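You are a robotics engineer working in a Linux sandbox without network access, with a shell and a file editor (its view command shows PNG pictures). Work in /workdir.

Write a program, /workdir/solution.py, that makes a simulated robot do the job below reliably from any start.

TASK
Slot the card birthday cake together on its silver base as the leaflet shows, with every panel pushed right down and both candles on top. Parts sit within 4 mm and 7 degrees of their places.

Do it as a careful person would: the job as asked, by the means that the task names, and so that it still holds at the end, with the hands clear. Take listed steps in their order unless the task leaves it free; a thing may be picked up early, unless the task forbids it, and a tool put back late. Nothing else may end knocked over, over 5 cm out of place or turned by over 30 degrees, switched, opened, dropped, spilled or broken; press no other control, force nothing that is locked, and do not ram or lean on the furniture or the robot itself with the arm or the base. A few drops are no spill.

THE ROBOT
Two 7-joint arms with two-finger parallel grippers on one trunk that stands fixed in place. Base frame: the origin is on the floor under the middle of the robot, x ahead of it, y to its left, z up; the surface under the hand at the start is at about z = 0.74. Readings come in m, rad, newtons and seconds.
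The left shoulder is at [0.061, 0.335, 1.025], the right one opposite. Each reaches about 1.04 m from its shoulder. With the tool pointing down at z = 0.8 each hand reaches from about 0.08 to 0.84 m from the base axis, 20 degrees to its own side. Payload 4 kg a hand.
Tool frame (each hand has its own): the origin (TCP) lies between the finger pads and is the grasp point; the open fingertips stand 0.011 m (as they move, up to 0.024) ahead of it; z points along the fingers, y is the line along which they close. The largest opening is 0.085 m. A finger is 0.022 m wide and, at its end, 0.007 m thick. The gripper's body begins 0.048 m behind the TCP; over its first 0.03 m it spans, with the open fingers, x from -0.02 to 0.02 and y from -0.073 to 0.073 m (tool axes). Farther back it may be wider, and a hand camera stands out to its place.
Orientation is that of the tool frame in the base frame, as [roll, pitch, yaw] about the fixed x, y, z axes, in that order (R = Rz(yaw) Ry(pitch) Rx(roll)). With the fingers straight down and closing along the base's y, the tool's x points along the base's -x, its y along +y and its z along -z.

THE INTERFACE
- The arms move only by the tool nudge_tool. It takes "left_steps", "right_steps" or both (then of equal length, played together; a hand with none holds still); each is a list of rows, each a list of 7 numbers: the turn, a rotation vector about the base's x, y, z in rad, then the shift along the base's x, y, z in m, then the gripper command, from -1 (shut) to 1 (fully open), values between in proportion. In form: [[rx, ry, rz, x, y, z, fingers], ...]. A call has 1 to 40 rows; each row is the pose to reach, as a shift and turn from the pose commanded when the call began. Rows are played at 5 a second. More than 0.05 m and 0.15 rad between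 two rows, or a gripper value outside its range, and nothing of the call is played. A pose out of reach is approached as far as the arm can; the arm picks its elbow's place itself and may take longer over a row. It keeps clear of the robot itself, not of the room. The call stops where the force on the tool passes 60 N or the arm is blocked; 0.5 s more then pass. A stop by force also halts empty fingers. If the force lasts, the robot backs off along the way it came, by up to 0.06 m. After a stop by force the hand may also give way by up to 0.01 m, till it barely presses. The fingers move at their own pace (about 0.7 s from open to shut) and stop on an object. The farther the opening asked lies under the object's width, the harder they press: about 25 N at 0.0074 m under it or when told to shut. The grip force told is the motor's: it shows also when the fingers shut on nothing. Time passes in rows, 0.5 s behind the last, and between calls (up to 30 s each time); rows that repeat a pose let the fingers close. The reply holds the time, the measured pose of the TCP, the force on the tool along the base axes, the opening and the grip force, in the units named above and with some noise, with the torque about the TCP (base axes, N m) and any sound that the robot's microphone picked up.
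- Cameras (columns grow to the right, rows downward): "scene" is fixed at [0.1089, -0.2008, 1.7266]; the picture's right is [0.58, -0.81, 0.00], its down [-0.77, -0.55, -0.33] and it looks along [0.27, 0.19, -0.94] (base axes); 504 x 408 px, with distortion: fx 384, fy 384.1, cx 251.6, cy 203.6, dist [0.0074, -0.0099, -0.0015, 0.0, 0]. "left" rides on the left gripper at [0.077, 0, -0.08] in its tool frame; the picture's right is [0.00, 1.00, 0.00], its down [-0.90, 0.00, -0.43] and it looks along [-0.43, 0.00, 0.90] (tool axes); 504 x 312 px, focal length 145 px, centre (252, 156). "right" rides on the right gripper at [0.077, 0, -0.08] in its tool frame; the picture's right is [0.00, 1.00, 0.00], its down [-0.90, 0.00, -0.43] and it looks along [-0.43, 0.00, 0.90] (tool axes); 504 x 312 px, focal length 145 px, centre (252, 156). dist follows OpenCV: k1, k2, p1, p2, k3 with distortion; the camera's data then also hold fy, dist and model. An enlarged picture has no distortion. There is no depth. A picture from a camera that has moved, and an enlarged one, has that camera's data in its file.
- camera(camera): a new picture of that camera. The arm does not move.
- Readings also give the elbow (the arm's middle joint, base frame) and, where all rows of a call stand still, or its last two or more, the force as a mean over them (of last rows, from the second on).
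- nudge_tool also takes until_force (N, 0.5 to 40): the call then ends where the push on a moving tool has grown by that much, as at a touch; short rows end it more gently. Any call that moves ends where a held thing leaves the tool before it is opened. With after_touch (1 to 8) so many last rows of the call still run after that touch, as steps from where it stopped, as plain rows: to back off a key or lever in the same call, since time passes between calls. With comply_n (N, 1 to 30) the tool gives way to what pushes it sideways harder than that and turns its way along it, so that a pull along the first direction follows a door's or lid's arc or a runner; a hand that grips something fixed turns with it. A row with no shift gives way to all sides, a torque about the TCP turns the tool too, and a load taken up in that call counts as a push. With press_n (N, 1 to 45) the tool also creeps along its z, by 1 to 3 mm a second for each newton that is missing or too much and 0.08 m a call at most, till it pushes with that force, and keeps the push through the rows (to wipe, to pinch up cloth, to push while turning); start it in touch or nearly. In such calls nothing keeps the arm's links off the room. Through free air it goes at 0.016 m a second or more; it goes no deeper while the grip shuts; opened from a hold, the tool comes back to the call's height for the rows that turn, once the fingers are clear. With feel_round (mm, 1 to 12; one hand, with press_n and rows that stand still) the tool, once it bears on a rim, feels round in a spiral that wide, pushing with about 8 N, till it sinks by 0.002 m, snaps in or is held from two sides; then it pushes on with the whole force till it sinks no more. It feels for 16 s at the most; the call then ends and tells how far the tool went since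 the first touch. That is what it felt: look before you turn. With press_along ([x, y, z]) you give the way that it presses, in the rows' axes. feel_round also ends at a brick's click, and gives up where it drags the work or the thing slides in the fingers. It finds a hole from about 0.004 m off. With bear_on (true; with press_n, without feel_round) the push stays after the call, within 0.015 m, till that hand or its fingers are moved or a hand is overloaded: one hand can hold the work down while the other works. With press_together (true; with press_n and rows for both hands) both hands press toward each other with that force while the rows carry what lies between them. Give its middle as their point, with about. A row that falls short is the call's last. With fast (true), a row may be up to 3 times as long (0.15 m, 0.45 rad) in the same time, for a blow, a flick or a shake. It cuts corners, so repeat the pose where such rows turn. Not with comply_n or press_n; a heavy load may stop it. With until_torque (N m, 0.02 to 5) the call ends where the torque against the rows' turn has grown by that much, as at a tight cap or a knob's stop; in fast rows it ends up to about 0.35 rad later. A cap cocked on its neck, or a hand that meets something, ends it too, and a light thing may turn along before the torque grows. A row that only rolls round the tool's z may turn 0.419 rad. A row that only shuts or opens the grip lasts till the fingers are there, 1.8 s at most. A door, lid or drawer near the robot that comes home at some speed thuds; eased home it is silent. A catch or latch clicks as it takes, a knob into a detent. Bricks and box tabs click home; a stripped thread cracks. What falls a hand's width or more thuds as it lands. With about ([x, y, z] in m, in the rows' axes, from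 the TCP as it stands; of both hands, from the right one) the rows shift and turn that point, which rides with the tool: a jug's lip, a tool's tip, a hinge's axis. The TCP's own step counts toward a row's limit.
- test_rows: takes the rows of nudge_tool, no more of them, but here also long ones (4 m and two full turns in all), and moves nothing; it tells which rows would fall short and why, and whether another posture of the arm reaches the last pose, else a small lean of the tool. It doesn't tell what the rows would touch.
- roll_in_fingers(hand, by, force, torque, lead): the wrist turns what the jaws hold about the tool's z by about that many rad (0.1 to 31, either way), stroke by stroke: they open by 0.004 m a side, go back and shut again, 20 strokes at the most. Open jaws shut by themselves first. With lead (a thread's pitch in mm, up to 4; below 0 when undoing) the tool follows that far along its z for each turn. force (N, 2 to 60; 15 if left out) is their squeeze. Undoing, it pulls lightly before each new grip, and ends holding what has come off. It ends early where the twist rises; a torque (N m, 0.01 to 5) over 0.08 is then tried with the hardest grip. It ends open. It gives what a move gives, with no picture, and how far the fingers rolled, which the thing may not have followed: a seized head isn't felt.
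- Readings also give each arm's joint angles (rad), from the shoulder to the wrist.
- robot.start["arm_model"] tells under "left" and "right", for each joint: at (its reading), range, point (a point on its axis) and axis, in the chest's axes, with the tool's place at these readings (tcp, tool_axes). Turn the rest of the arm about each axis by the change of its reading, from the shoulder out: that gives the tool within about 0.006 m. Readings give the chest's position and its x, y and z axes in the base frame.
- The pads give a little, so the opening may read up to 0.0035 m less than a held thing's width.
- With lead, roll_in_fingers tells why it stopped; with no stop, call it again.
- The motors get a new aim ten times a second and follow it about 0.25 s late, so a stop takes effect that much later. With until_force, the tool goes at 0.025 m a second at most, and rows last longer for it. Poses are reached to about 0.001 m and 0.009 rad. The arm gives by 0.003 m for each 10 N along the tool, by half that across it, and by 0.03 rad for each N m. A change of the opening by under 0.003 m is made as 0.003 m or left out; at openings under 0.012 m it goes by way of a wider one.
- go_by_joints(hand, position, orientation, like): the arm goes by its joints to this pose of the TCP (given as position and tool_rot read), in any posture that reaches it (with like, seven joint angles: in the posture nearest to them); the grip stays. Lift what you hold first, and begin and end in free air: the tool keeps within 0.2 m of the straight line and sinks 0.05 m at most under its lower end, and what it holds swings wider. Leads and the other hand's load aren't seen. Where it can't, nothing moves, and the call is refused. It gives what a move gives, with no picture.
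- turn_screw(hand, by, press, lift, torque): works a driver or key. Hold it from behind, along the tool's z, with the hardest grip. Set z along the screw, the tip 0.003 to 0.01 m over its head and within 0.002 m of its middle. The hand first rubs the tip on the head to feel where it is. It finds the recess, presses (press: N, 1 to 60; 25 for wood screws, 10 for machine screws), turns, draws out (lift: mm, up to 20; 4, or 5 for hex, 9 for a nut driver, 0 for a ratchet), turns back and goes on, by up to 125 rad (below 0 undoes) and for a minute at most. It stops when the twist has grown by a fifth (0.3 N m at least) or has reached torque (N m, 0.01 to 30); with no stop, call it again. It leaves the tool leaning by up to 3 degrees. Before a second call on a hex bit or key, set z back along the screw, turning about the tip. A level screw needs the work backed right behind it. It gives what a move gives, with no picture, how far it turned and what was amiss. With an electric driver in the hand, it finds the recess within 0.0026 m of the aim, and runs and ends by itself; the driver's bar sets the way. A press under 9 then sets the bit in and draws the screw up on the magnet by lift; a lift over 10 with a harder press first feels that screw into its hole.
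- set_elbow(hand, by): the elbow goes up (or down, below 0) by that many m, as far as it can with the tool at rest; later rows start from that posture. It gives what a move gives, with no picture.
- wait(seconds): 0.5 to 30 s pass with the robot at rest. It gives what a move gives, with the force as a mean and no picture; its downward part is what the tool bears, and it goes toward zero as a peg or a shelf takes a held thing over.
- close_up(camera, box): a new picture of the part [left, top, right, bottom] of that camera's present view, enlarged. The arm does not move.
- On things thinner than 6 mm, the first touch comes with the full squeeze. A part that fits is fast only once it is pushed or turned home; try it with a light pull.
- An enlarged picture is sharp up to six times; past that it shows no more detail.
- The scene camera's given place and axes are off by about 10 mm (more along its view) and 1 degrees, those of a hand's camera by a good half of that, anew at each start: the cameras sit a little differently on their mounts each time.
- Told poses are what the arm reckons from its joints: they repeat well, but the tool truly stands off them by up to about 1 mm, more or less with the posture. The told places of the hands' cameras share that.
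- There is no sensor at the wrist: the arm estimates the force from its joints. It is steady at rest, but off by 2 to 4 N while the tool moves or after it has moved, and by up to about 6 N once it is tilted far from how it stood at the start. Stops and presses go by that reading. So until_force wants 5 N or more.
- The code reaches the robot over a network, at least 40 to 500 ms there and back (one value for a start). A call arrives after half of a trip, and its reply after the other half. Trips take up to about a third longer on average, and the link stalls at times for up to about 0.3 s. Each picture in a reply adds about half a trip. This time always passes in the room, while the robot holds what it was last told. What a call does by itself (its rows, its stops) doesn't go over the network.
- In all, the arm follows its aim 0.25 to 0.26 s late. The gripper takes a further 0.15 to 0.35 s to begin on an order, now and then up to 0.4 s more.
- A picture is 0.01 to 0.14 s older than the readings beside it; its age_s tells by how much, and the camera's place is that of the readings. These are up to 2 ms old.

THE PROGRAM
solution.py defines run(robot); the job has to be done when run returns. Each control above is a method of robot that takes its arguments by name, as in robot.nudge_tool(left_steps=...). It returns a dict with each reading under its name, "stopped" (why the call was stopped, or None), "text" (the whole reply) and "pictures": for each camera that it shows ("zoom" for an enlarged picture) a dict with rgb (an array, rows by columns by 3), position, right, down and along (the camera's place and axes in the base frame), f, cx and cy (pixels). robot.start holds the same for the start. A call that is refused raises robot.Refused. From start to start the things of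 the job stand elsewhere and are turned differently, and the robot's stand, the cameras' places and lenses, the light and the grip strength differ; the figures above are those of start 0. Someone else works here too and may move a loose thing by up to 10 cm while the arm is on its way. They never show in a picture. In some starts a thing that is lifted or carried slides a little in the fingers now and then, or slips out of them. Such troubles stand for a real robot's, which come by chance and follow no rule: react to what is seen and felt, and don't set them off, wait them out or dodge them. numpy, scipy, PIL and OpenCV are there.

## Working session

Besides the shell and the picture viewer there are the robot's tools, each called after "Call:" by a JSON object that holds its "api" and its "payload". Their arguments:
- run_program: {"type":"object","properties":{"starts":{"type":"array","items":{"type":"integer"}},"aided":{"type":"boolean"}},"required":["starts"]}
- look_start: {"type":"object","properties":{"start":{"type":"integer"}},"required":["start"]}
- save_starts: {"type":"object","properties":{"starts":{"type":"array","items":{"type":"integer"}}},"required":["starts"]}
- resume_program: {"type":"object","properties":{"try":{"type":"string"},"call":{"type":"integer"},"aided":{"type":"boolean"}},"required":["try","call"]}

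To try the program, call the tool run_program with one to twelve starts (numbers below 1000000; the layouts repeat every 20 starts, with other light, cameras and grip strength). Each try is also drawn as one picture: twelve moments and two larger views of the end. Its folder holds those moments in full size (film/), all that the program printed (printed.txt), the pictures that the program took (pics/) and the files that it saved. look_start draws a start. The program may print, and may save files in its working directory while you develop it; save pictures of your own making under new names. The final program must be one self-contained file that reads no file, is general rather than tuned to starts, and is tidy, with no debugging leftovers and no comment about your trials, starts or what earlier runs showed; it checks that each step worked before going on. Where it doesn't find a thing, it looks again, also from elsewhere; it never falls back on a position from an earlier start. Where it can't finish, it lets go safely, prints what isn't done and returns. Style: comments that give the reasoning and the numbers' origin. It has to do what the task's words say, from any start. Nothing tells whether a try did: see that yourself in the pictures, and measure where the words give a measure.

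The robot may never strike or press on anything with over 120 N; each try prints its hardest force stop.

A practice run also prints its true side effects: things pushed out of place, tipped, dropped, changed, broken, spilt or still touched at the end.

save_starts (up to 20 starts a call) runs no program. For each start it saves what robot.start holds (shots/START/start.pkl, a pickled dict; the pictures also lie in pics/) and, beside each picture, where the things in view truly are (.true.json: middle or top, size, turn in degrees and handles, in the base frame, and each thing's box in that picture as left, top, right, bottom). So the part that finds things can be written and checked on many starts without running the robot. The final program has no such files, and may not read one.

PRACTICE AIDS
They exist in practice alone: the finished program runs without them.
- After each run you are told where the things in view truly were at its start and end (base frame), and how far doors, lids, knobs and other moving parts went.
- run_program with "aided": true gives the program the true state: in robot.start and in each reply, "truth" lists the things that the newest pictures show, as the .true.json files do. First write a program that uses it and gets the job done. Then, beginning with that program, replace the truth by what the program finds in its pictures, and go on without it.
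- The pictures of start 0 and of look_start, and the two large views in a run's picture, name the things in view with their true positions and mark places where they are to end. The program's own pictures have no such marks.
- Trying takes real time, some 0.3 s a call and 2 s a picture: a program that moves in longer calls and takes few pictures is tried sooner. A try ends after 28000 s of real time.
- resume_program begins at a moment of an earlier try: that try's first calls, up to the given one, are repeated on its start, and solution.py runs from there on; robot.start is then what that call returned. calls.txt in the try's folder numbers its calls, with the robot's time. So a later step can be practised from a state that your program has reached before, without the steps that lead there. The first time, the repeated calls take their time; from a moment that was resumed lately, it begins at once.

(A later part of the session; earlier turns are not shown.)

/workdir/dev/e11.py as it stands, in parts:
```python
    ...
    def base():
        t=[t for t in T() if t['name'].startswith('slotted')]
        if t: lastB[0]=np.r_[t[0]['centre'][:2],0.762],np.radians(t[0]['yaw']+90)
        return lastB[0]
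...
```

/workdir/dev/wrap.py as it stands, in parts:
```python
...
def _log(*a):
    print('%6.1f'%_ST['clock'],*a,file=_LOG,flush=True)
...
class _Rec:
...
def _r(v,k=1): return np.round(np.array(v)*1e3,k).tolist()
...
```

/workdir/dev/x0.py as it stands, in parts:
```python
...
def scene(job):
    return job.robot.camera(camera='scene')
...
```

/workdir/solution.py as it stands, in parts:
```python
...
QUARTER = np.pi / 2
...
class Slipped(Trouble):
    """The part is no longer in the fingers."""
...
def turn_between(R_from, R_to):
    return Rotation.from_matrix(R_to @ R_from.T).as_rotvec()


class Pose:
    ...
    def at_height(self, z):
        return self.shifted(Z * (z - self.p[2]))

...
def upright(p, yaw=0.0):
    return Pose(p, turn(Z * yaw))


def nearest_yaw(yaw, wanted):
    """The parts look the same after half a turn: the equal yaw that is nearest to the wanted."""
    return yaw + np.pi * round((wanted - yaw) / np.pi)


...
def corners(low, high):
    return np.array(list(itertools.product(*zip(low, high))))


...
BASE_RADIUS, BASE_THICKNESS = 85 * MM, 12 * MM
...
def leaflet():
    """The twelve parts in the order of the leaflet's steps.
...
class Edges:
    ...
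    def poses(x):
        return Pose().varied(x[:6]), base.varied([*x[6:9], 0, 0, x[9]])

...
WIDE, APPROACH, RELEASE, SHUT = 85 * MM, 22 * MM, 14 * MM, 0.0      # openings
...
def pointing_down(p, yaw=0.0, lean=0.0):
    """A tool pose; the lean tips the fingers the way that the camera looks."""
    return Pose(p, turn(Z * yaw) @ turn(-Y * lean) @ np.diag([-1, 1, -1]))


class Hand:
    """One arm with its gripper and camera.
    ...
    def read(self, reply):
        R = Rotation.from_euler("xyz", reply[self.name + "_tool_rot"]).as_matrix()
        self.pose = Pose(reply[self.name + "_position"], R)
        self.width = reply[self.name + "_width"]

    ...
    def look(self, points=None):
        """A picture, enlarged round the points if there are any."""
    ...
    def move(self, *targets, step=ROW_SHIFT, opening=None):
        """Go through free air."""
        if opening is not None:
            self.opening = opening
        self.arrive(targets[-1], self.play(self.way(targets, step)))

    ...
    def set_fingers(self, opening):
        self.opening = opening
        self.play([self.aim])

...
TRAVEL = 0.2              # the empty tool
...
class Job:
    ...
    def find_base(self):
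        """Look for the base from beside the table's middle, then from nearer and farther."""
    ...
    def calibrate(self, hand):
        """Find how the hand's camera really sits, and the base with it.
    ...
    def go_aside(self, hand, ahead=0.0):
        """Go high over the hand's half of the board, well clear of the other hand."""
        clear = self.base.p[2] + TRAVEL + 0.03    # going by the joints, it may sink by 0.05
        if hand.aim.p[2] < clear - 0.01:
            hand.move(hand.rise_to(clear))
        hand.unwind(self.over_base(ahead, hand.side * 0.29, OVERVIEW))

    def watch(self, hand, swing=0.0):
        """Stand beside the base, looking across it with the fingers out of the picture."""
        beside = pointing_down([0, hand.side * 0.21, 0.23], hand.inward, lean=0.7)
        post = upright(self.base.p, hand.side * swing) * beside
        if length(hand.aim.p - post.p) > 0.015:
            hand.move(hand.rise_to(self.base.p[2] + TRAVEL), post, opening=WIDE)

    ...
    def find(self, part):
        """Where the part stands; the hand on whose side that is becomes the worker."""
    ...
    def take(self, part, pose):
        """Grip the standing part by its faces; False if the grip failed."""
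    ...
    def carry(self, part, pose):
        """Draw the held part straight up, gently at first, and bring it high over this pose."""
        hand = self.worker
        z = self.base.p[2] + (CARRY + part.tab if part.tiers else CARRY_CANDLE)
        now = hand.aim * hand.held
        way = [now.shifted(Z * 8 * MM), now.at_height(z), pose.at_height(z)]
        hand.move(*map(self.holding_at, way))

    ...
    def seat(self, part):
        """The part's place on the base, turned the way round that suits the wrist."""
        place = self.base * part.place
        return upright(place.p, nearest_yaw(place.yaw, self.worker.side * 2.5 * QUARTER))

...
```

```bash
cd /workdir && cat src/e_job.py
```

```text
# ----------------------------------------------------------------------------------- the job
# Heights count from the base's top. The tallest things are the panels (0.088) and, at the very
# end, the candles on them (0.127).

CARRY = 0.11              # a carried panel's lowest point
CARRY_CANDLE = 0.145
LOOK = 0.13               # the tool while it looks at a standing part
TRAVEL = 0.2              # the empty tool
OVERVIEW = 0.3


class Aim:
    """How likely a slot is to lie so far off where it was seen, along the card and across it.

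    The cameras are good to about 1 mm. Most of that error is the same from one part to the
    next, so what the taps tell is kept for the next part of the kind.
    """
    STEP = 0.1 * MM

    def __init__(self, play):
        self.play = np.array(play)
        self.offsets = grid([0, 0, 0], 4 * MM, self.STEP)
        self.chance = np.exp(-(length(self.offsets) / MM) ** 2 / 2)

    def best(self):
        catches = ndimage.gaussian_filter(self.chance, 0.6 * self.play / self.STEP, mode="constant")
        return self.offsets[np.unravel_index(catches.argmax(), catches.shape)]

    def note(self, offset, went_in):
        fits = 0.9 * np.exp(-length((self.offsets - offset)[..., :2] / self.play) ** 4) + 0.02
        self.chance *= fits if went_in else 1 - fits
        if went_in:
            self.chance = ndimage.gaussian_filter(self.chance, 0.5 * MM / self.STEP)


class Job:
    def __init__(self, robot):
        self.robot = robot
        self.hands = [Hand(robot, "left"), Hand(robot, "right")]    # the worker, the watcher
        self.base = None
        self.todo = leaflet()
        self.emptied = []         # where the parts that are on the cake were taken from
        self.aims = {colour: Aim(play) for colour, play in PLAY.items()}

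    @property
    def worker(self):
        return self.hands[0]

    @property
    def watcher(self):
        return self.hands[1]

    def over_base(self, x, y, z):
        return self.base.p + [x, y, z]

    def do(self):
        self.find_base()
        self.calibrate(self.worker)
        self.go_aside(self.worker)
        self.calibrate(self.watcher)
        candles = [part for part in self.todo if not part.tiers]
        while self.todo:
            self.add(self.todo[0])
            self.todo.pop(0)
        self.stand_up(candles)

    # ---- the base and the cameras

    def find_base(self):
        """Look for the base from beside the table's middle, then from nearer and farther."""
        for x in (0.45, 0.35, 0.55):
            for hand in self.hands:
                hand.unwind([x, hand.side * 0.3, TABLE + 0.34])
            middle = [0.5, 0, TABLE + BOARD_THICKNESS + BASE_THICKNESS]
            scene = View(self.robot.camera(camera="scene")["pictures"]["scene"])
            spots = [spot_base(view, middle, 0.35) for view in [scene] + [h.look() for h in self.hands]]
            place, score = max(spots, key=lambda spot: spot[1])
            if score > DISC_SCORE:
                self.base = upright(place)
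                return
        raise Trouble("the base is nowhere to be seen")

    def respot_base(self, hand):
        """Find the base anew in a whole picture: it is loose, and may have been moved."""
        place, score = spot_base(hand.look(), self.base.p, 0.15)
        if score > DISC_SCORE:
            self.base = Pose(place, self.base.R)

    def calibrate(self, hand):
        """Find how the hand's camera really sits, and the base with it.

        Three views half a turn apart in all swing the camera round the tool's axis, which
        shows where that axis is. A fourth, slanted one from aside fixes the heights.
        """
        for _ in range(3):
            hand.move(pointing_down(self.over_base(0, 0, TRAVEL), hand.neutral))
            self.respot_base(hand)
            sightings = []
            for quarters in (1, 2, 3):
                hand.move(pointing_down(self.over_base(0, 0, 0.11), hand.side * quarters * QUARTER))
                seen, edges = empty_base_edges(hand.look(self.base(BASE_BOX * 1.1)), self.base)
                self.base = seen.at_height(self.base.p[2])
                sightings.append(edges)
            self.watch(hand)
            sightings.append(empty_base_edges(hand.look(self.base(BASE_BOX * 1.1)), self.base)[1])
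            mount, base, misfit = fit_mount(sightings, self.base)
            # A view has 210 edge points; those of a good fit lie within about 0.15 mm.
            if min(len(edges.points) for edges in sightings) > 80 and np.mean(abs(misfit) < 0.5) > 0.85:
                hand.mount, self.base = mount, base
                return
        raise Trouble(f"the {hand.name} camera's views of the base do not agree")

    def go_aside(self, hand, ahead=0.0):
        """Go high over the hand's half of the board, well clear of the other hand."""
        clear = self.base.p[2] + TRAVEL + 0.03    # going by the joints, it may sink by 0.05
        if hand.aim.p[2] < clear - 0.01:
            hand.move(hand.rise_to(clear))
        hand.unwind(self.over_base(ahead, hand.side * 0.29, OVERVIEW))

    def watch(self, hand, swing=0.0):
        """Stand beside the base, looking across it with the fingers out of the picture."""
        beside = pointing_down([0, hand.side * 0.21, 0.23], hand.inward, lean=0.7)
        post = upright(self.base.p, hand.side * swing) * beside
        if length(hand.aim.p - post.p) > 0.015:
            hand.move(hand.rise_to(self.base.p[2] + TRAVEL), post, opening=WIDE)

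    def see_base(self, slots=()):
        """Measure the base with the worker's camera, which shares the errors of its arm."""
        hand = self.worker
        base = track_base(hand.look(self.base(BASE_BOX)), self.base, slots)
        if base is None:
            self.respot_base(hand)
            base = track_base(hand.look(self.base(BASE_BOX)), self.base, slots)
        if base is None:
            raise Trouble("the base is not in view")
        self.base = base

    def see_slots(self):
        """Measure the base's turn too: from over its middle, all the empty slots are in view."""
        hand = self.worker
        slots = np.array([part.place.p[0] for part in self.todo if part.colour == "pink"])
        if len(slots):
            over = pointing_down(self.over_base(0, 0, TRAVEL), self.seat(self.todo[0]).yaw)
            hand.move(hand.rise_to(over.p[2]), over)
            self.see_base(slots)

    # ---- finding and taking a part

    def find(self, part):
        """Where the part stands; the hand on whose side that is becomes the worker."""
        for ahead, swing in ((0, 0), (-0.06, 0.35), (0.04, -0.35)):
            for _ in self.hands:
                hand = self.worker
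                self.go_aside(hand, ahead)
                half = corners([-0.22, -hand.side * 0.1, 0], [0.2, hand.side * 0.45, 0])
                guesses = survey(hand.look(self.base.p + half), self.base, part)
                # An empty holder looks much like a small panel, so those come last.
                guesses.sort(key=lambda guess: any(length(guess.p - p) < 0.025 for p in self.emptied))
                for guess in guesses:
                    if hand.side * (guess.p[1] - self.base.p[1]) > -0.12:
                        pose = self.look_closely(part, guess, swing)
                        if pose:
                            return pose
                self.hands.reverse()
        raise Trouble("it was not found standing on the board")

    def look_closely(self, part, guess, swing):
        """Look at the part's face, about 35 degrees from above, from beyond it."""
        hand = self.worker
        yaw = nearest_yaw(guess.yaw + QUARTER, hand.neutral) + swing
        for lean in np.linspace(0.3, 0, 7):       # upright enough to be within reach
            spot = upright(guess.p, yaw)(-X * lean / 15)
            tool = pointing_down(spot, yaw, lean).at_height(self.base.p[2] + LOOK)
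            if hand.reach(tool) < WRIST_FAR:
                break
        travel = self.base.p[2] + TRAVEL
        hand.move(hand.rise_to(travel), tool.at_height(travel), tool, opening=WIDE)
        return match_standing(hand.look(guess(part.box(15 * MM))), part, guess)

    def grip_pose(self, part, pose):
        """The tool's pose to take the part that stands there."""
        hand = self.worker

        def tool(along, lean):
            tips = [along, 0, part.height - part.grip_depth]
            return pose * pointing_down(tips, lean=lean) * Pose(-Z * FINGERTIP)

        if hand.reach(tool(part.grip_along, 0)) > WRIST_NEAR:
            return tool(part.grip_along, 0)
        # Too near the shoulder: take it towards the end (45 mm out clears the crossing panel
        # at 30 mm) and lean the wrist away along the card.
        away = np.sign((pose.p - hand.shoulder) @ pose.R[:, 0])
        along = away * min(45 * MM, part.width / 2) if part.tiers else 0
        for lean in np.linspace(0, 0.35, 15):
            if hand.reach(tool(along, -away * lean)) > WRIST_NEAR:
                break
        return tool(along, -away * lean)

    def take(self, part, pose):
        """Grip the standing part by its faces; False if the grip failed."""
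        hand = self.worker
        tool = self.grip_pose(part, pose)
        over = tool.at_height(self.base.p[2] + LOOK)
        hand.move(hand.rise_to(over.p[2]), over, tool.shifted(Z * (part.grip_depth + 10 * MM)),
                  opening=APPROACH)
        if hand.push(tool) < 3 * MM:
            hand.set_fingers(SHUT)
            if CARD / 2 < hand.width < 2 * CARD:
                self.note_hold(pose)
                return True
        self.let_go()
        return False

    def note_hold(self, pose):
        """Note where the part lies in the fingers. The pads hold it square and in their middle."""
        held = self.worker.pose.inverse() * pose
        self.worker.held = Pose(held.p * [1, 0, 1], turn(np.cross(held.R[:, 1], Y)) @ held.R)

    # ---- putting it in

    def holding_at(self, pose):
        """The tool's pose that brings the held part to this pose."""
        return pose * self.worker.held.inverse()

    def carry(self, part, pose):
        """Draw the held part straight up, gently at first, and bring it high over this pose."""
        hand = self.worker
        z = self.base.p[2] + (CARRY + part.tab if part.tiers else CARRY_CANDLE)
        now = hand.aim * hand.held
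        way = [now.shifted(Z * 8 * MM), now.at_height(z), pose.at_height(z)]
        hand.move(*map(self.holding_at, way))

    def inspect(self, part):
        """Show the part's face to the watcher over the base, to see how it lies in the fingers."""
        hand = self.worker
        self.carry(part, upright(self.base.p, hand.neutral))
        for swing in (0, 0.25):
            self.watch(self.watcher, swing)
            guess = hand.pose * hand.held
            pose = match_held(self.watcher.look(guess(part.box(20 * MM))), part, guess)
            if pose:
                self.note_hold(pose)
                return

    def seat(self, part):
        """The part's place on the base, turned the way round that suits the wrist."""
        place = self.base * part.place
        return upright(place.p, nearest_yaw(place.yaw, self.worker.side * 2.5 * QUARTER))

    def lower(self, seat, catch, release, aim):
        """Tap with the held part till its slot takes it, and lower it; True if it is in.

        A tap asks for 4 mm more than the slot's mouth allows, which makes about 6 N. Heights
        are good to about 1 mm, so a part that bears 2 mm early has slid in the fingers.
        """
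        hand = self.worker
        for _ in range(5):
            offset = aim.best()
            over, tap, end = (self.holding_at(seat * Pose(offset + Z * height))
                              for height in (catch + 3 * MM, catch - 4 * MM, release))
            over_mouth = hand.push(over, over, tap) - 4 * MM
            if over_mouth > 2 * MM:
                return False
            aim.note(offset, went_in=over_mouth < -2 * MM)
            if over_mouth < -2 * MM:
                # A cream panel's last crossing lies 17 mm over its seat.
                return hand.push(end) + release < 14 * MM
        return False

    def put_in(self, part):
        """Bring the held part into its place; True if it went in."""
        for attempt in range(4):
            if attempt:
                self.inspect(part)
                self.see_slots()
            self.carry(part, self.seat(part))
            self.see_base()
            # However far it may have slid in the fingers, it hangs clear at this height.
            clear = part.catch + part.grip_depth + 3 * MM
            self.worker.move(self.holding_at(self.seat(part).shifted(Z * clear)))
            self.see_base()
            if self.lower(self.seat(part), part.catch, part.release, self.aims[part.colour]):
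                return True
        return False

    def put_back(self, part, pose):
        """Stand the held part in its holder again."""
        self.carry(part, pose)
        self.worker.move(self.holding_at(pose.shifted(Z * (HOLDER + part.grip_depth + 3 * MM))))
        self.lower(pose, HOLDER, 0, Aim(PLAY["pink"]))

    def let_go(self):
        """Take any push off, open just enough, and draw the fingers straight up."""
        hand = self.worker
        hand.held = None
        hand.play([hand.pose])
        hand.set_fingers(max(RELEASE, hand.opening))
        hand.move(hand.aim.shifted(Z * 0.035), step=0.02)

    def press_down(self, part):
        """Push on the panel's top edge with the shut fingertips; True if that edge is home.

        Touch tells a height to 0.6 mm and the cameras that of the base to 0.9 mm.
        """
        hand = self.worker
        tips = pointing_down([part.grip_along, 0, part.height])
        tool = self.seat(part) * tips * Pose(-Z * FINGERTIP)
        over = tool.shifted(Z * 0.025)
        hand.move(over.at_height(max(over.p[2], hand.aim.p[2])), over, opening=SHUT)
        proud = hand.push(tool.shifted(-Z * 6 * MM)) - 6 * MM
        hand.move(over)
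        return abs(proud) < 3 * MM

    def is_home(self, part):
        """Check the part just let go: a panel by pushing it down, a candle by sight."""
        if part.tiers:
            return self.press_down(part)
        self.watch(self.worker)
        return self.see_candle(part) is not None

    def add(self, part):
        """Put one part on the cake, and check that it is there."""
        for _ in range(6):
            self.see_slots()
            pose = self.find(part)
            self.watch(self.watcher)
            wanted = self.worker.side * (2.5 if part.tiers else 1.5) * QUARTER
            pose = upright(pose.p, nearest_yaw(pose.yaw, wanted))
            if not self.take(part, pose):
                continue
            try:
                if not self.put_in(part):
                    self.put_back(part, pose)
                    self.let_go()
                    continue
            except Slipped:
                # Over its place it may have dropped right in; else it has to be found anew.
                if length((self.worker.pose.p - self.seat(part).p)[:2]) > 0.06:
                    continue
            self.let_go()
            if self.is_home(part):
                self.emptied.append(pose.p)
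                return
        raise Trouble("it would not go into its place")

    # ---- the candles

    def see_candle(self, part):
        """The pose of the candle on the cake, or None.

        From its own side, its lowest 25 mm show against the tall cream panel.
        """
        seat = self.base * part.place
        hand = max(self.hands, key=lambda hand: hand.side * part.place.p[1])
        for swing in (0, 0.25):
            self.watch(hand, swing)
            pose = match_candle(hand.look(seat(part.box(15 * MM))), seat, 0, 25 * MM,
                                [5 * MM, 0, 4 * MM, 0, 0.2, 0])
            if pose and abs(pose.p[2] - seat.p[2]) < 3.5 * MM:
                return pose
        return None

    def stand_up(self, candles):
        """See that the candles stand upright, and right those that lean.

        A candle balances on the pink panel's edge within 3 degrees, or tips over to 9.
        """
        shifts = np.zeros(len(candles))
        for _ in range(8):
            poses = [self.see_candle(part) for part in candles]
            if not all(poses):
                raise Trouble("a candle is not in its place")
            leans = np.array([pose.R[:, 2] @ self.base.R[:, 0] for pose in poses])
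            worst = abs(leans).argmax()
            if abs(leans[worst]) < np.radians(4.5):
                return
            self.cage(candles[worst], shifts[worst])
            self.watch(self.worker)
            shifts[worst] -= np.sign(leans[worst]) * MM
        raise Trouble("a candle leans")

    def cage(self, part, shift):
        """Bring the fingers up to both edges of a candle, 1.5 mm short of squeezing it."""
        hand = self.worker
        tips = (self.base * part.place)([shift, 0, CANDLE_BODY - 8 * MM])
        tool = pointing_down(tips + Z * FINGERTIP, self.base.yaw + hand.inward)
        hand.move(tool.at_height(self.base.p[2] + TRAVEL), tool.shifted(Z * 0.03), opening=40 * MM)
        if hand.push(tool) < 3 * MM:
            hand.set_fingers(CANDLE_WIDTH + 1.5 * MM)
            hand.set_fingers(30 * MM)
        self.let_go()

    def finish(self):
        """Take both hands clear. What one still holds is first set down, on a free spot."""
        for hand in self.hands:
            with suppress(Trouble, self.robot.Refused):
                self.go_aside(hand)


def run(robot):
    job = Job(robot)
    try:
        job.do()
        print("The cake is built.")
    except (Trouble, robot.Refused) as trouble:
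        print(f"Stopped: {trouble}.")
        print("Not done: " + ", ".join(part.name for part in job.todo))
    job.finish()
```

```bash
cd /workdir && cat dev/wrap.py dev/x0.py dev/x1.py dev/x2.py dev/kin.py dev/capture.py dev/regress.py dev/summ.py
```

```text
# ======== dev wrapper ========
import pickle as _pk, traceback as _tb, time as _time, functools as _ft
_LOG=open('log.txt','w'); _REC=[]; _ST={'truth':[], 'clock':0,'last':None}
def _log(*a):
    print('%6.1f'%_ST['clock'],*a,file=_LOG,flush=True)
def _pack(o):
    o=dict(o)
    if o.get('pictures'):
        o['pictures']={k:{**p,'rgb':cv2.imencode('.png',p['rgb'])[1].tobytes()} for k,p in o['pictures'].items()}
    return o
class _Rec:
    def __init__(s,r):
        s._r=r; s.start=r.start; s.Refused=r.Refused; _REC.append(('start',{},_pack(r.start))); _ST['truth']=r.start.get('truth',[])
    def __getattr__(s,n):
        def f(**kw):
            try: o=getattr(s._r,n)(**kw)
            except s.Refused as e:
                _REC.append((n,kw,str(e))); _log('REFUSED',n,e); raise
            _REC.append((n,kw,_pack(o)))
            if 'truth' in o: _ST['truth']=o['truth']
            if 'clock' in o: _ST['clock']=o['clock']
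            if 'left_position' in o: _ST['last']=o
            if o.get('stopped') and 'until_force' not in kw: _log('STOP #%d'%(len(_REC)-1),o['stopped'])
            for l in o['text'].split('\n'):
                if 'out of reach' in l or 'sound' in l.lower() or 'thud' in l: _log('TEXT #%d'%(len(_REC)-1),l[:200])
            return o
        return f
def _r(v,k=1): return np.round(np.array(v)*1e3,k).tolist()
def _terr(name,c):
    T=[t for t in _ST['truth'] if name in t['name']]
    if not T: return ''
    t=min(T,key=lambda t:length(t['centre']-c)); return 'err %s tyaw %s ttilt %s'%(_r(c-t['centre']),t['yaw'],t['tilt'])
def _after(owner,name,say):
    f=owner[name] if isinstance(owner,dict) else getattr(owner,name)
    @_ft.wraps(f)
    def g(*a,**k):
        t=_time.process_time(); r=f(*a,**k)
        try: _log('#%d'%(len(_REC)-1),name,say(r,*a,**k),'(%.1fs)'%(_time.process_time()-t) if _time.process_time()-t>1 else '')
        except Exception as e: _log(name,'logfail',repr(e))
        return r
    if isinstance(owner,dict): owner[name]=g
    else: setattr(owner,name,g)
def _mid(part,pose): return pose(Z*(part.height-part.tab)/2)
_G=globals()
_after(_G,'fit_mount',lambda r,s,b:'mount %s base %s yaw %.4f good %.2f n %s %s'%(_r(r[0].p),_r(r[1].p),r[1].yaw,np.mean(abs(r[2])<.5),[len(e.points) for e in s],_terr('slotted',r[1].p-Z*.006)))
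_after(_G,'track_base',lambda r,v,b,s:r and 'moved %s yaw %.2f %s'%(_r((r.p-b.p)[:2],2),np.degrees(r.yaw),_terr('slotted',r.p-Z*.006)))
_after(_G,'survey',lambda r,v,b,p:'%s %s'%(p.name,[(_r(q.p[:2]-b.p[:2],0),round(np.degrees(q.yaw))) for q in r]))
_after(_G,'match_standing',lambda r,v,p,g:r and 'from guess %s yaw %.1f %s'%(_r(r.p-g.p),np.degrees(r.yaw),_terr(p.name[:9],_mid(p,r))))
_after(_G,'match_held',lambda r,v,p,g:r and 'from guess %s tilt %.1f %s'%(_r(_mid(p,r)-_mid(p,g)),np.degrees(turn_between(g.R,r.R)@g.R[:,1]),_terr(p.name[:9],_mid(p,r))))
_after(Aim,'note',lambda r,a,o,went_in:'%s %s'%(_r(o[:2]),went_in))
_after(Job,'see_candle',lambda r,j,p:r and 'at %s lean %.1f %s'%(_r(r.p-(j.base*p.place).p),np.degrees(r.R[0,2]),_terr('candle',_mid(p,r))))
_after(Hand,'push',lambda r,h,*t,**k:'short %.1f lat %s F %s %s'%(r*1e3,_r((t[-1].inverse()*h.pose).p[:2],2),_ST['last'][h.name+'_ft_force'],'stop' if _REC[-1][2]['stopped'] else ''))
for _n in ('lower','press_down','add','take','put_back','cage'):
    if hasattr(Job,_n): _after(Job,_n,lambda r,j,*a,**k:'%s %s'%(getattr(a[0],'name',''),_r(r) if isinstance(r,float) else r))
_after(Hand,'unwind',lambda r,h,p:'%s off %s q %s'%(h.name,_r(h.pose.p-p),_ST['last'][h.name+'_joint angles']))
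_init=Trouble.__init__
def _tinit(s,*a): _log('TROUBLE #%d'%(len(_REC)-1),*a); _init(s,*a)
Trouble.__init__=_tinit
_run=run
def run(robot):
    try: _run(_Rec(robot))
    finally:
        _pk.dump(_REC,open('rec.pkl','wb')); _LOG.flush()

# ======== dev helpers (aided) ========
def tr(name,near=None):
    T=[t for t in _ST['truth'] if t['name'].startswith(name)]
    if not T: return None
    return T[0] if near is None else min(T,key=lambda t:length(np.array(t['centre'])-near))
def st(name,near=None):
    t=tr(name,near); return t and (t['centre'],t['yaw'],t['tilt'],t['foot_top_z'])
def scene(job):
    return job.robot.camera(camera='scene')
def quick_job(robot):
    job=Job(robot); job.base=upright(np.array(tr('slotted')['centre'])+Z*.006)
    return job
def true_take(job,part,t,yaw=None):
    hand=job.worker
    pose=upright([*t['centre'][:2],job.base.p[2]-BASE_THICKNESS+part.tab],np.radians(t['yaw']))
    pose=upright(pose.p,nearest_yaw(pose.yaw,hand.side*2.5*QUARTER if yaw is None else yaw))
    assert job.take(part,pose); return pose
def lay(job,part,foot,yaw):
    """stand the held part at foot and tip it over so that its top points along yaw"""
    hand=job.worker; u=turn(Z*yaw)@X
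    pose=upright([foot[0],foot[1],job.base.p[2]-BASE_THICKNESS+part.tab+.001],nearest_yaw(yaw+QUARTER,hand.neutral))
    job.carry(part,pose); hand.move(job.holding_at(pose))
    piv=pose(-Z*part.tab); R=turn(np.cross(Z,u)*.45); T=Pose(piv-R@piv,R)
    hand.move(job.holding_at(T*pose)); hand.held=None; hand.set_fingers(.03)
    hand.move(hand.aim*Pose(-Z*.05)); hand.move(hand.aim.shifted(Z*.1))
def goj(hand,tool,like):
    r=hand.robot.go_by_joints(hand=hand.name,position=tool.p.tolist(),orientation=Rotation.from_matrix(tool.R).as_euler('xyz').tolist(),like=like)
    hand.read(r); hand.arrive(tool,r['stopped'])
def resumed(robot):
    robot=_Rec(robot); robot.start['pictures']=dict(robot.start.get('pictures') or {})
    for h in ('left','right'): robot.start['pictures'][h]=robot.camera(camera=h)['pictures'][h]
    robot.camera(camera='scene')
    job=Job(robot)
    for h in job.hands: h.opening=max(h.width,0) if h.width>.004 else 0
    return job
def run(robot):
    robot=_Rec(robot); job=quick_job(robot); L,R=job.hands; B=job.base.p; edge=B[0]-.185
    job.go_aside(L); job.go_aside(R); scene(job)
    part=job.todo[0]; true_take(job,part,tr('tall pink'))
    lay(job,part,[edge+.012,B[1]+.235],-QUARTER)
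    job.go_aside(L,.1); scene(job); _log('laid',st('tall pink'))
    c=np.array(tr('tall pink')['centre'])
    th=np.pi/4; w=.014
    def tool(tip,th=th,w=w):
        Rm=turn(X*th)@pointing_down([0,0,0],0).R
        return Pose(tip-Rm@[0,0,FINGERTIP]-turn(X*th)@(-Y*w/2),Rm)
    top=np.array([edge-.014,c[1]-.0485,.75])
    goj(R,tool(top+[0,-.05,.15]),[.9,.87,0,2.2,.7,-.7,1.5]); _log('at',_ST['last']['right_joint angles'],_ST['last']['right_elbow'])
    R.move(tool(top+[0,-.008,.01]),opening=w)
    R.look(top+corners([-.05]*3,[.05]*3)); scene(job)
    _pk.dump(_REC,open('rec.pkl','wb'))
def run(robot):
    job=resumed(robot); job.base=upright([.465,.015,.762]); L,R=job.hands; B=job.base.p; edge=B[0]-.185
    def say(tag):
        scene(job); o=_ST['last']; _log(tag,o['right_position'],o['right_ft_force'],o['right_width'],st('tall pink'))
    c=np.array(tr('tall pink')['centre']); H=.097
    th=np.radians(55); w=.013; R.opening=w; psi=-.2
    def tool(tip,th=th,w=w):
        Rm=turn(Z*psi)@turn(X*th)@pointing_down([0,0,0],0).R
        return Pose(tip-Rm@[0,0,FINGERTIP]-turn(Z*psi)@turn(X*th)@(-Y*w/2),Rm)
    top=np.array([edge-.015,c[1]-.0485,.75])
    R.move(tool(top+[0,-.008,0.012])); R.move(tool(top+[0,-.008,0.002])); 
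    s=R.push(tool(top+[0,-.008,-.009])); say('touch'); z=-.009+s; _log('tip z at touch',z)
    z+=.001
    R.move(tool(top+[0,-.008,z]),step=.005); say('clear')
    R.move(tool(top+[0,.010,z]),step=.003); say('under')
    R.set_fingers(0); say('shut')
    for k in range(3):
        R.move(R.aim.shifted(Z*.025+Y*.003),step=.005); say('up')
    R.look(R.pose(corners([-.05]*3,[.05]*3)))
    R.move(pointing_down(R.aim.p+[0,0,.06],0)); say('vertical')
    R.look(R.pose(corners([-.05]*3,[.05]*3)))
    _pk.dump(_REC,open('rec.pkl','wb'))
import sys; sys.path.insert(0,'dev')
from lib0 import *
from scipy.optimize import least_squares
am=pickle.load(open('shots/5/start.pkl','rb'))['arm_model']
CH=np.array([0,0,1.0249])
def fk(h,q,all=False):
    m=am[h]; R=np.eye(3); t=np.zeros(3); pts=[]
    for i in range(7):
        a=np.array(m['axis'][i]); a=a/np.linalg.norm(a); p=np.array(m['point'][i])
        pts.append(R@p+t+CH)
        Q=Rot.from_rotvec(a*(q[i]-m['at'][i])).as_matrix()
        t=t+R@(p-Q@p); R=R@Q
    out=R@m['tcp']+t+CH, R@np.array(m['tool_axes']).T
    return (*out,pts) if all else out
def ik(h,p,R,q0,cost):
    def f(q):
        a,A=fk(h,q); return np.r_[(a-p)*1e3,Rot.from_matrix(A@R.T).as_rotvec()*300,cost(q)]
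    return least_squares(f,q0).x
if __name__=='__main__':
    for P,lean in (([0.278,-0.34,0.797],0),([0.278,-0.37,0.797],0.29),([0.328,-0.33,0.797],0),([0.334,-0.33,0.797],0),([0.275,-0.075,0.802],0)):
        for sw in (-1.2,-0.6,0,0.6,1.2):
            R=ori(-1.5*PI,lean)
            q=ik('right',np.array(P),R,[sw*0.8,0.5,sw,2.3,-sw*.7,0.7,-1.2],lambda q:[q[2]-sw])
            print(P,lean,sw,q.round(2),fk('right',q,1)[2][3].round(3))
"""Replay recorded tries with their own solution.py and store the arguments of the vision calls: python dev/capture.py 014"""
import sys,glob,os,types,pickle,numpy as np
sys.path.insert(0,'/workdir/dev')
from rec import *
os.makedirs('/workdir/cases',exist_ok=True); os.chdir('/tmp')
for d in sorted(glob.glob(f'/workdir/runs/{sys.argv[1]}_start*')):
    run=d.split('/')[-1]
    if os.path.exists(f'/workdir/cases/{run}.pkl') or not os.path.exists(d+'/rec.pkl'): continue
    R=load(run); src=open(d+'/solution.py').read().split('# ======== dev wrapper')[0]
    m=types.ModuleType('sol'); sys.modules['sol']=m; exec(src,m.__dict__)
    class Fake:
        class Refused(Exception): pass
        start=R[0][2]; i=0
        def __getattr__(s,n):
            def f(**kw):
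                s.i+=1
                assert R[s.i][0]==n,(s.i,R[s.i][0],n)
                if isinstance(R[s.i][2],str): raise s.Refused(R[s.i][2])
                return R[s.i][2]
            return f
    fake=Fake(); C=[]
    P=lambda p: p and (p.p,p.R)
    def hook(name):
        f=getattr(m,name)
        def g(view,part,guess):
            r=f(view,part,guess)
            C.append(dict(fn=name,i=fake.i,mount=P(view.told.inverse()*view.camera),part=part.name,guess=P(guess),res=P(r))); return r
        setattr(m,name,g)
    hook('match_standing'); hook('match_held')
    try: m.run(fake)
    except (AssertionError,IndexError) as e: print('diverged',run,e)
    pickle.dump(C,open(f'/workdir/cases/{run}.pkl','wb')); print(run,len(C))
"""Current vision on the captured calls; prints where it differs."""
import sys,glob,os,types,pickle,numpy as np,time
sys.path.insert(0,'/workdir/dev')
from rec import *
S=types.ModuleType('sol'); sys.modules['sol']=S
exec(''.join(open(f).read() for f in sorted(glob.glob('/workdir/src/*.py'))),S.__dict__)
if __name__=='__main__':
  parts={p.name:p for p in S.leaflet()}; n=0; D=[]; T=[]
  for f in sorted(glob.glob('/workdir/cases/%s*.pkl'%(sys.argv[1] if len(sys.argv)>1 else ''))):
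    run=os.path.basename(f)[:-4]; R=load(run)
    for c in pickle.load(open(f,'rb')):
        v=S.View(pic(R,c['i']),S.Pose(*c['mount'])); t=time.time()
        r=getattr(S,c['fn'])(v,parts[c['part']],S.Pose(*c['guess'])); n+=1; T.append(time.time()-t)
        if (r is None)!=(c['res'] is None): print(run,c['i'],c['fn'],c['part'],'was',c['res'] is not None,'now',r is not None)
        elif r is not None:
            d=(r.p-c['res'][0])*1e3; D.append(np.linalg.norm(d))
            if D[-1]>0.5: print(run,c['i'],c['fn'],c['part'],'moved',d.round(1))
  print(n,'cases; median move %.3f; time max %.1f mean %.2f'%(np.median(D),max(T),np.mean(T)))
"""Summary of dev runs: python dev/summ.py 014"""
import sys,glob,re,pickle,numpy as np
for d in sorted(glob.glob(f'/workdir/runs/{sys.argv[1]}_start*'),key=lambda d:int(d.split('start')[1])):
    L=open(d+'/log.txt').read().split('\n'); R=pickle.load(open(d+'/rec.pkl','rb'))
    O=[o for n,k,o in R if isinstance(o,dict) and 'left_elbow' in o]
    taps=[];n=0;press=[];t0=0;held=[]
    for i,l in enumerate(L):
        if ' note ' in l: n+=1
        if ' take ' in l: t0=float(l.split()[0])
        if ' note ' in l and 'True' in l: held.append(float(l.split()[0])-t0)
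        if ' lower ' in l: taps.append('%d%s'%(n,'' if 'True' in l else 'x')); n=0
        if ' press_down ' in l: press.append('%.1f'%(float(L[i-1].split('short')[1].split()[0])-6))
    lean=[re.search(r'lean (\S+)',l).group(1) for l in L if 'see_candle' in l and 'lean' in l]
    print('==',d.split('/')[-1],'t=%d'%O[-1]['clock'],open(d+'/printed.txt').read().strip()[:150].replace('\n',' | '))
    print('   taps',' '.join(taps),'| press',' '.join(press),'| lean',' '.join(lean),'| held %.1f'%np.mean(held or [0]))
    for l in L:
        e=re.search(r'err \[(.*?)\]',l); bad=e and max(abs(float(v)) for v in e.group(1).split(','))>3
        if bad or re.search('TROUBLE|STOP|TEXT|REFUSED|match_held|put_back|cage|logfail|(take|press_down) .*False|(match_\\w+|track_base|see_candle) None',l): print('  ',l[:170])
```

```bash
cd /workdir && ls runs | tail -40; ls runs/028_start105 runs/028_start105/pics | head -80; cat dev/t10.py dev/t11.py
```

```text
015_start11
015_start2
015_start24
015_start30
016_start11
016_start2
016_start24
016_start28
016_start30
016_start41
016_start42
016_start43
017_start41
018_start41
019_start1
020_start1
021_start1
022_start1
023_start1
024_start1
025_start1
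026_start43
027_start27
027_start28
027_start34
028_start100
028_start101
028_start102
028_start103
028_start104
028_start105
028_start106
028_start107
028_start108
028_start109
028_start110
028_start111
029_start1
030_start1
031_start1
runs/028_start105:
calls.txt
film
film.png
log.txt
pics
printed.txt
rec.pkl
solution.py

runs/028_start105/pics:
000_left.json
000_left.png
000_right.json
000_right.png
000_scene.json
000_scene.png
005_scene.json
005_scene.png
006_left.json
006_left.png
007_right.json
007_right.png
009_left.json
009_left.png
012_zoom.json
012_zoom.png
014_zoom.json
014_zoom.png
017_zoom.json
017_zoom.png
019_zoom.json
019_zoom.png
023_right.json
023_right.png
026_zoom.json
026_zoom.png
028_zoom.json
028_zoom.png
031_zoom.json
031_zoom.png
033_zoom.json
033_zoom.png
036_zoom.json
036_zoom.png
040_zoom.json
040_zoom.png
042_zoom.json
042_zoom.png
057_zoom.json
057_zoom.png
061_zoom.json
061_zoom.png
063_zoom.json
063_zoom.png
066_zoom.json
066_zoom.png
068_zoom.json
068_zoom.png
071_zoom.json
071_zoom.png
073_zoom.json
073_zoom.png
076_zoom.json
076_zoom.png
079_zoom.json
079_zoom.png
081_zoom.json
081_zoom.png
084_zoom.json
084_zoom.png
086_zoom.json
086_zoom.png
089_zoom.json
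089_zoom.png
091_zoom.json
091_zoom.png
093_zoom.json
093_zoom.png
097_zoom.json
import sys; sys.path.insert(0,'/workdir/dev')
from regress import *
import cv2
parts={p.name:p for p in S.leaflet()}
R=load('028_start100'); ims=[]
for c in pickle.load(open('/workdir/cases/028_start100.pkl','rb')):
    p=parts[c['part']]
    if c['res'] is None or not p.tiers or 'medium' in p.name: continue
    v=S.View(pic(R,c['i']),S.Pose(*c['mount'])); pose=S.Pose(*c['res'])
    s=np.sign(pose.inverse()(v.camera.p)[1])
    xs=np.arange(-80,80,.25)*1e-3; zs=np.arange(92,-12,-.25)*1e-3
    pts=xs[None,:,None]*S.X+zs[:,None,None]*S.Z+S.Y*s*1e-3
    im=np.stack([v.sample(v.rgb[...,k],pose(pts),0) for k in range(3)],-1); ims.append(im[...,::-1])
    g=np.log(im[:,abs(xs)<.022,1]+8).mean(1)
    print(p.name,' '.join('%.1f'%g[np.argmin(abs(zs-z*1e-3))] for z in range(14,int(p.height*1e3)+2,2)))
cv2.imwrite('/workdir/view/a.png',np.vstack([np.hstack(ims[:2]),np.hstack(ims[3:5])]))
import sys; sys.path.insert(0,'/workdir/dev')
from regress import *
parts={p.name:p for p in S.leaflet()}
for f in sorted(glob.glob('/workdir/cases/028*.pkl')):
    run=os.path.basename(f)[:-4]; R=load(run); out=[]
    for c in pickle.load(open(f,'rb')):
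        p=parts[c['part']]
        if c['res'] is None or not p.tiers: continue
        v=S.View(pic(R,c['i']),S.Pose(*c['mount'])); pose=S.Pose(*c['res'])
        out.append('%.2f'%S.match_icing(v,p,[pose])[0])
    print(run,*out)
```

```bash
cd /workdir && cat > dev/drop.py <<'EOF'

# ======== dev: forced drops ========
_DROP={'n':0,'rng':None}
_play=Hand.play
def _dplay(self,poses,**o):
    if _DROP['n'] and self.held and not o and len(poses)>6:
        _DROP['n']-=1
        k=int(_DROP['rng'].integers(1,len(poses)-2)) if _DROP.get('k') is None else _DROP['k']
        chunk=poses[:k+3]
        rows=[[*turn_between(self.aim.R,p.R),*(p.p-self.aim.p),-1 if i<k else 2*.010/WIDE-1] for i,p in enumerate(chunk)]
        self.read(self.robot.nudge_tool(**{self.name+'_steps':np.array(rows).tolist()})); self.aim=chunk[-1]
        _log('FORCED DROP #%d row %d of %d at'%(len(_REC)-1,k,len(poses)),_r(self.pose.p,0))
        self.held=None; self.set_fingers(SHUT)
        raise Slipped('forced')
    return _play(self,poses,**o)
Hand.play=_dplay
def _seed(robot):
    _DROP['rng']=np.random.default_rng(int(np.asarray(robot.start['pictures']['scene']['rgb']).sum())%100000)
EOF
cat > dev/x3.py <<'EOF'
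def run(robot):
    _seed(robot); rng=_DROP['rng']
    robot=_Rec(robot)
    try:
        job=Job(robot); job.find_base(); job.calibrate(job.worker); job.go_aside(job.worker); job.calibrate(job.watcher)
        out=[]
        parts=leaflet()
        for part in (parts[rng.integers(0,5)],parts[rng.integers(5,10)]):
            pose=job.find(part); job.watch(job.watcher); hand=job.worker
            pose=upright(pose.p,nearest_yaw(pose.yaw,hand.side*2.5*QUARTER))
            if not job.take(part,pose): continue
            _DROP['n']=1
            try: job.carry(part,job.seat(part))
            except Slipped: pass
            _DROP['n']=0
            stop=hand.pose.p.copy(); job.go_aside(job.watcher); job.go_aside(hand); scene(job)
            T=[t for t in _ST['truth'] if t['name'].startswith(part.name[:9])]
            t=max(T,key=lambda t:t['tilt']); c=np.array(t['centre'])
            _log('FELL',part.name,'holder',_r(pose.p-job.base.p,0),'stop',_r(stop-job.base.p,0),'at',_r(c-job.base.p,0),t['yaw'],t['tilt'],t['foot_top_z'])
            idx=[]
            for dx,dy in ((0,0),(-.04,.1),(.02,-.1)):
                spot=np.array([c[0],c[1],job.base.p[2]-BASE_THICKNESS])+rng.uniform(-.025,.025,3)*[1,1,0]
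                hand.move(pointing_down(spot+[dx-.06,dy,0],hand.neutral).at_height(job.base.p[2]+TRAVEL+.03),opening=WIDE)
                hand.look(spot+corners([-.1,-.1,0],[.1,.1,0])); idx.append(len(_REC)-1)
            out.append(dict(part=part.name,idx=idx,mount=(hand.mount.p,hand.mount.R),base=job.base.p,t=t))
            _pk.dump(out,open('fell.pkl','wb'))
    finally:
        _pk.dump(_REC,open('rec.pkl','wb'))
EOF
cat src/*.py dev/wrap.py dev/x0.py dev/drop.py dev/x3.py > solution.py; python -c "import ast;ast.parse(open('solution.py').read())"; cat dev/rec.py; cat runs/028_start105/log.txt | grep -n TROUBLE
```

```text
import pickle,cv2,numpy as np
def load(run):
    R=pickle.load(open(f'/workdir/runs/{run}/rec.pkl','rb'))
    for n,kw,o in R:
        if isinstance(o,dict) and o.get('pictures'):
            for p in o['pictures'].values(): p['rgb']=cv2.imdecode(np.frombuffer(p['rgb'],np.uint8),1)
    return R
def pic(R,i): return list(R[i][2]['pictures'].values())[0]
def bgr(R,i): return pic(R,i)['rgb'][:,:,::-1].copy()
14:  72.6 TROUBLE #37 it slipped out of the fingers
45: 143.1 TROUBLE #90 it was not found standing on the board
```

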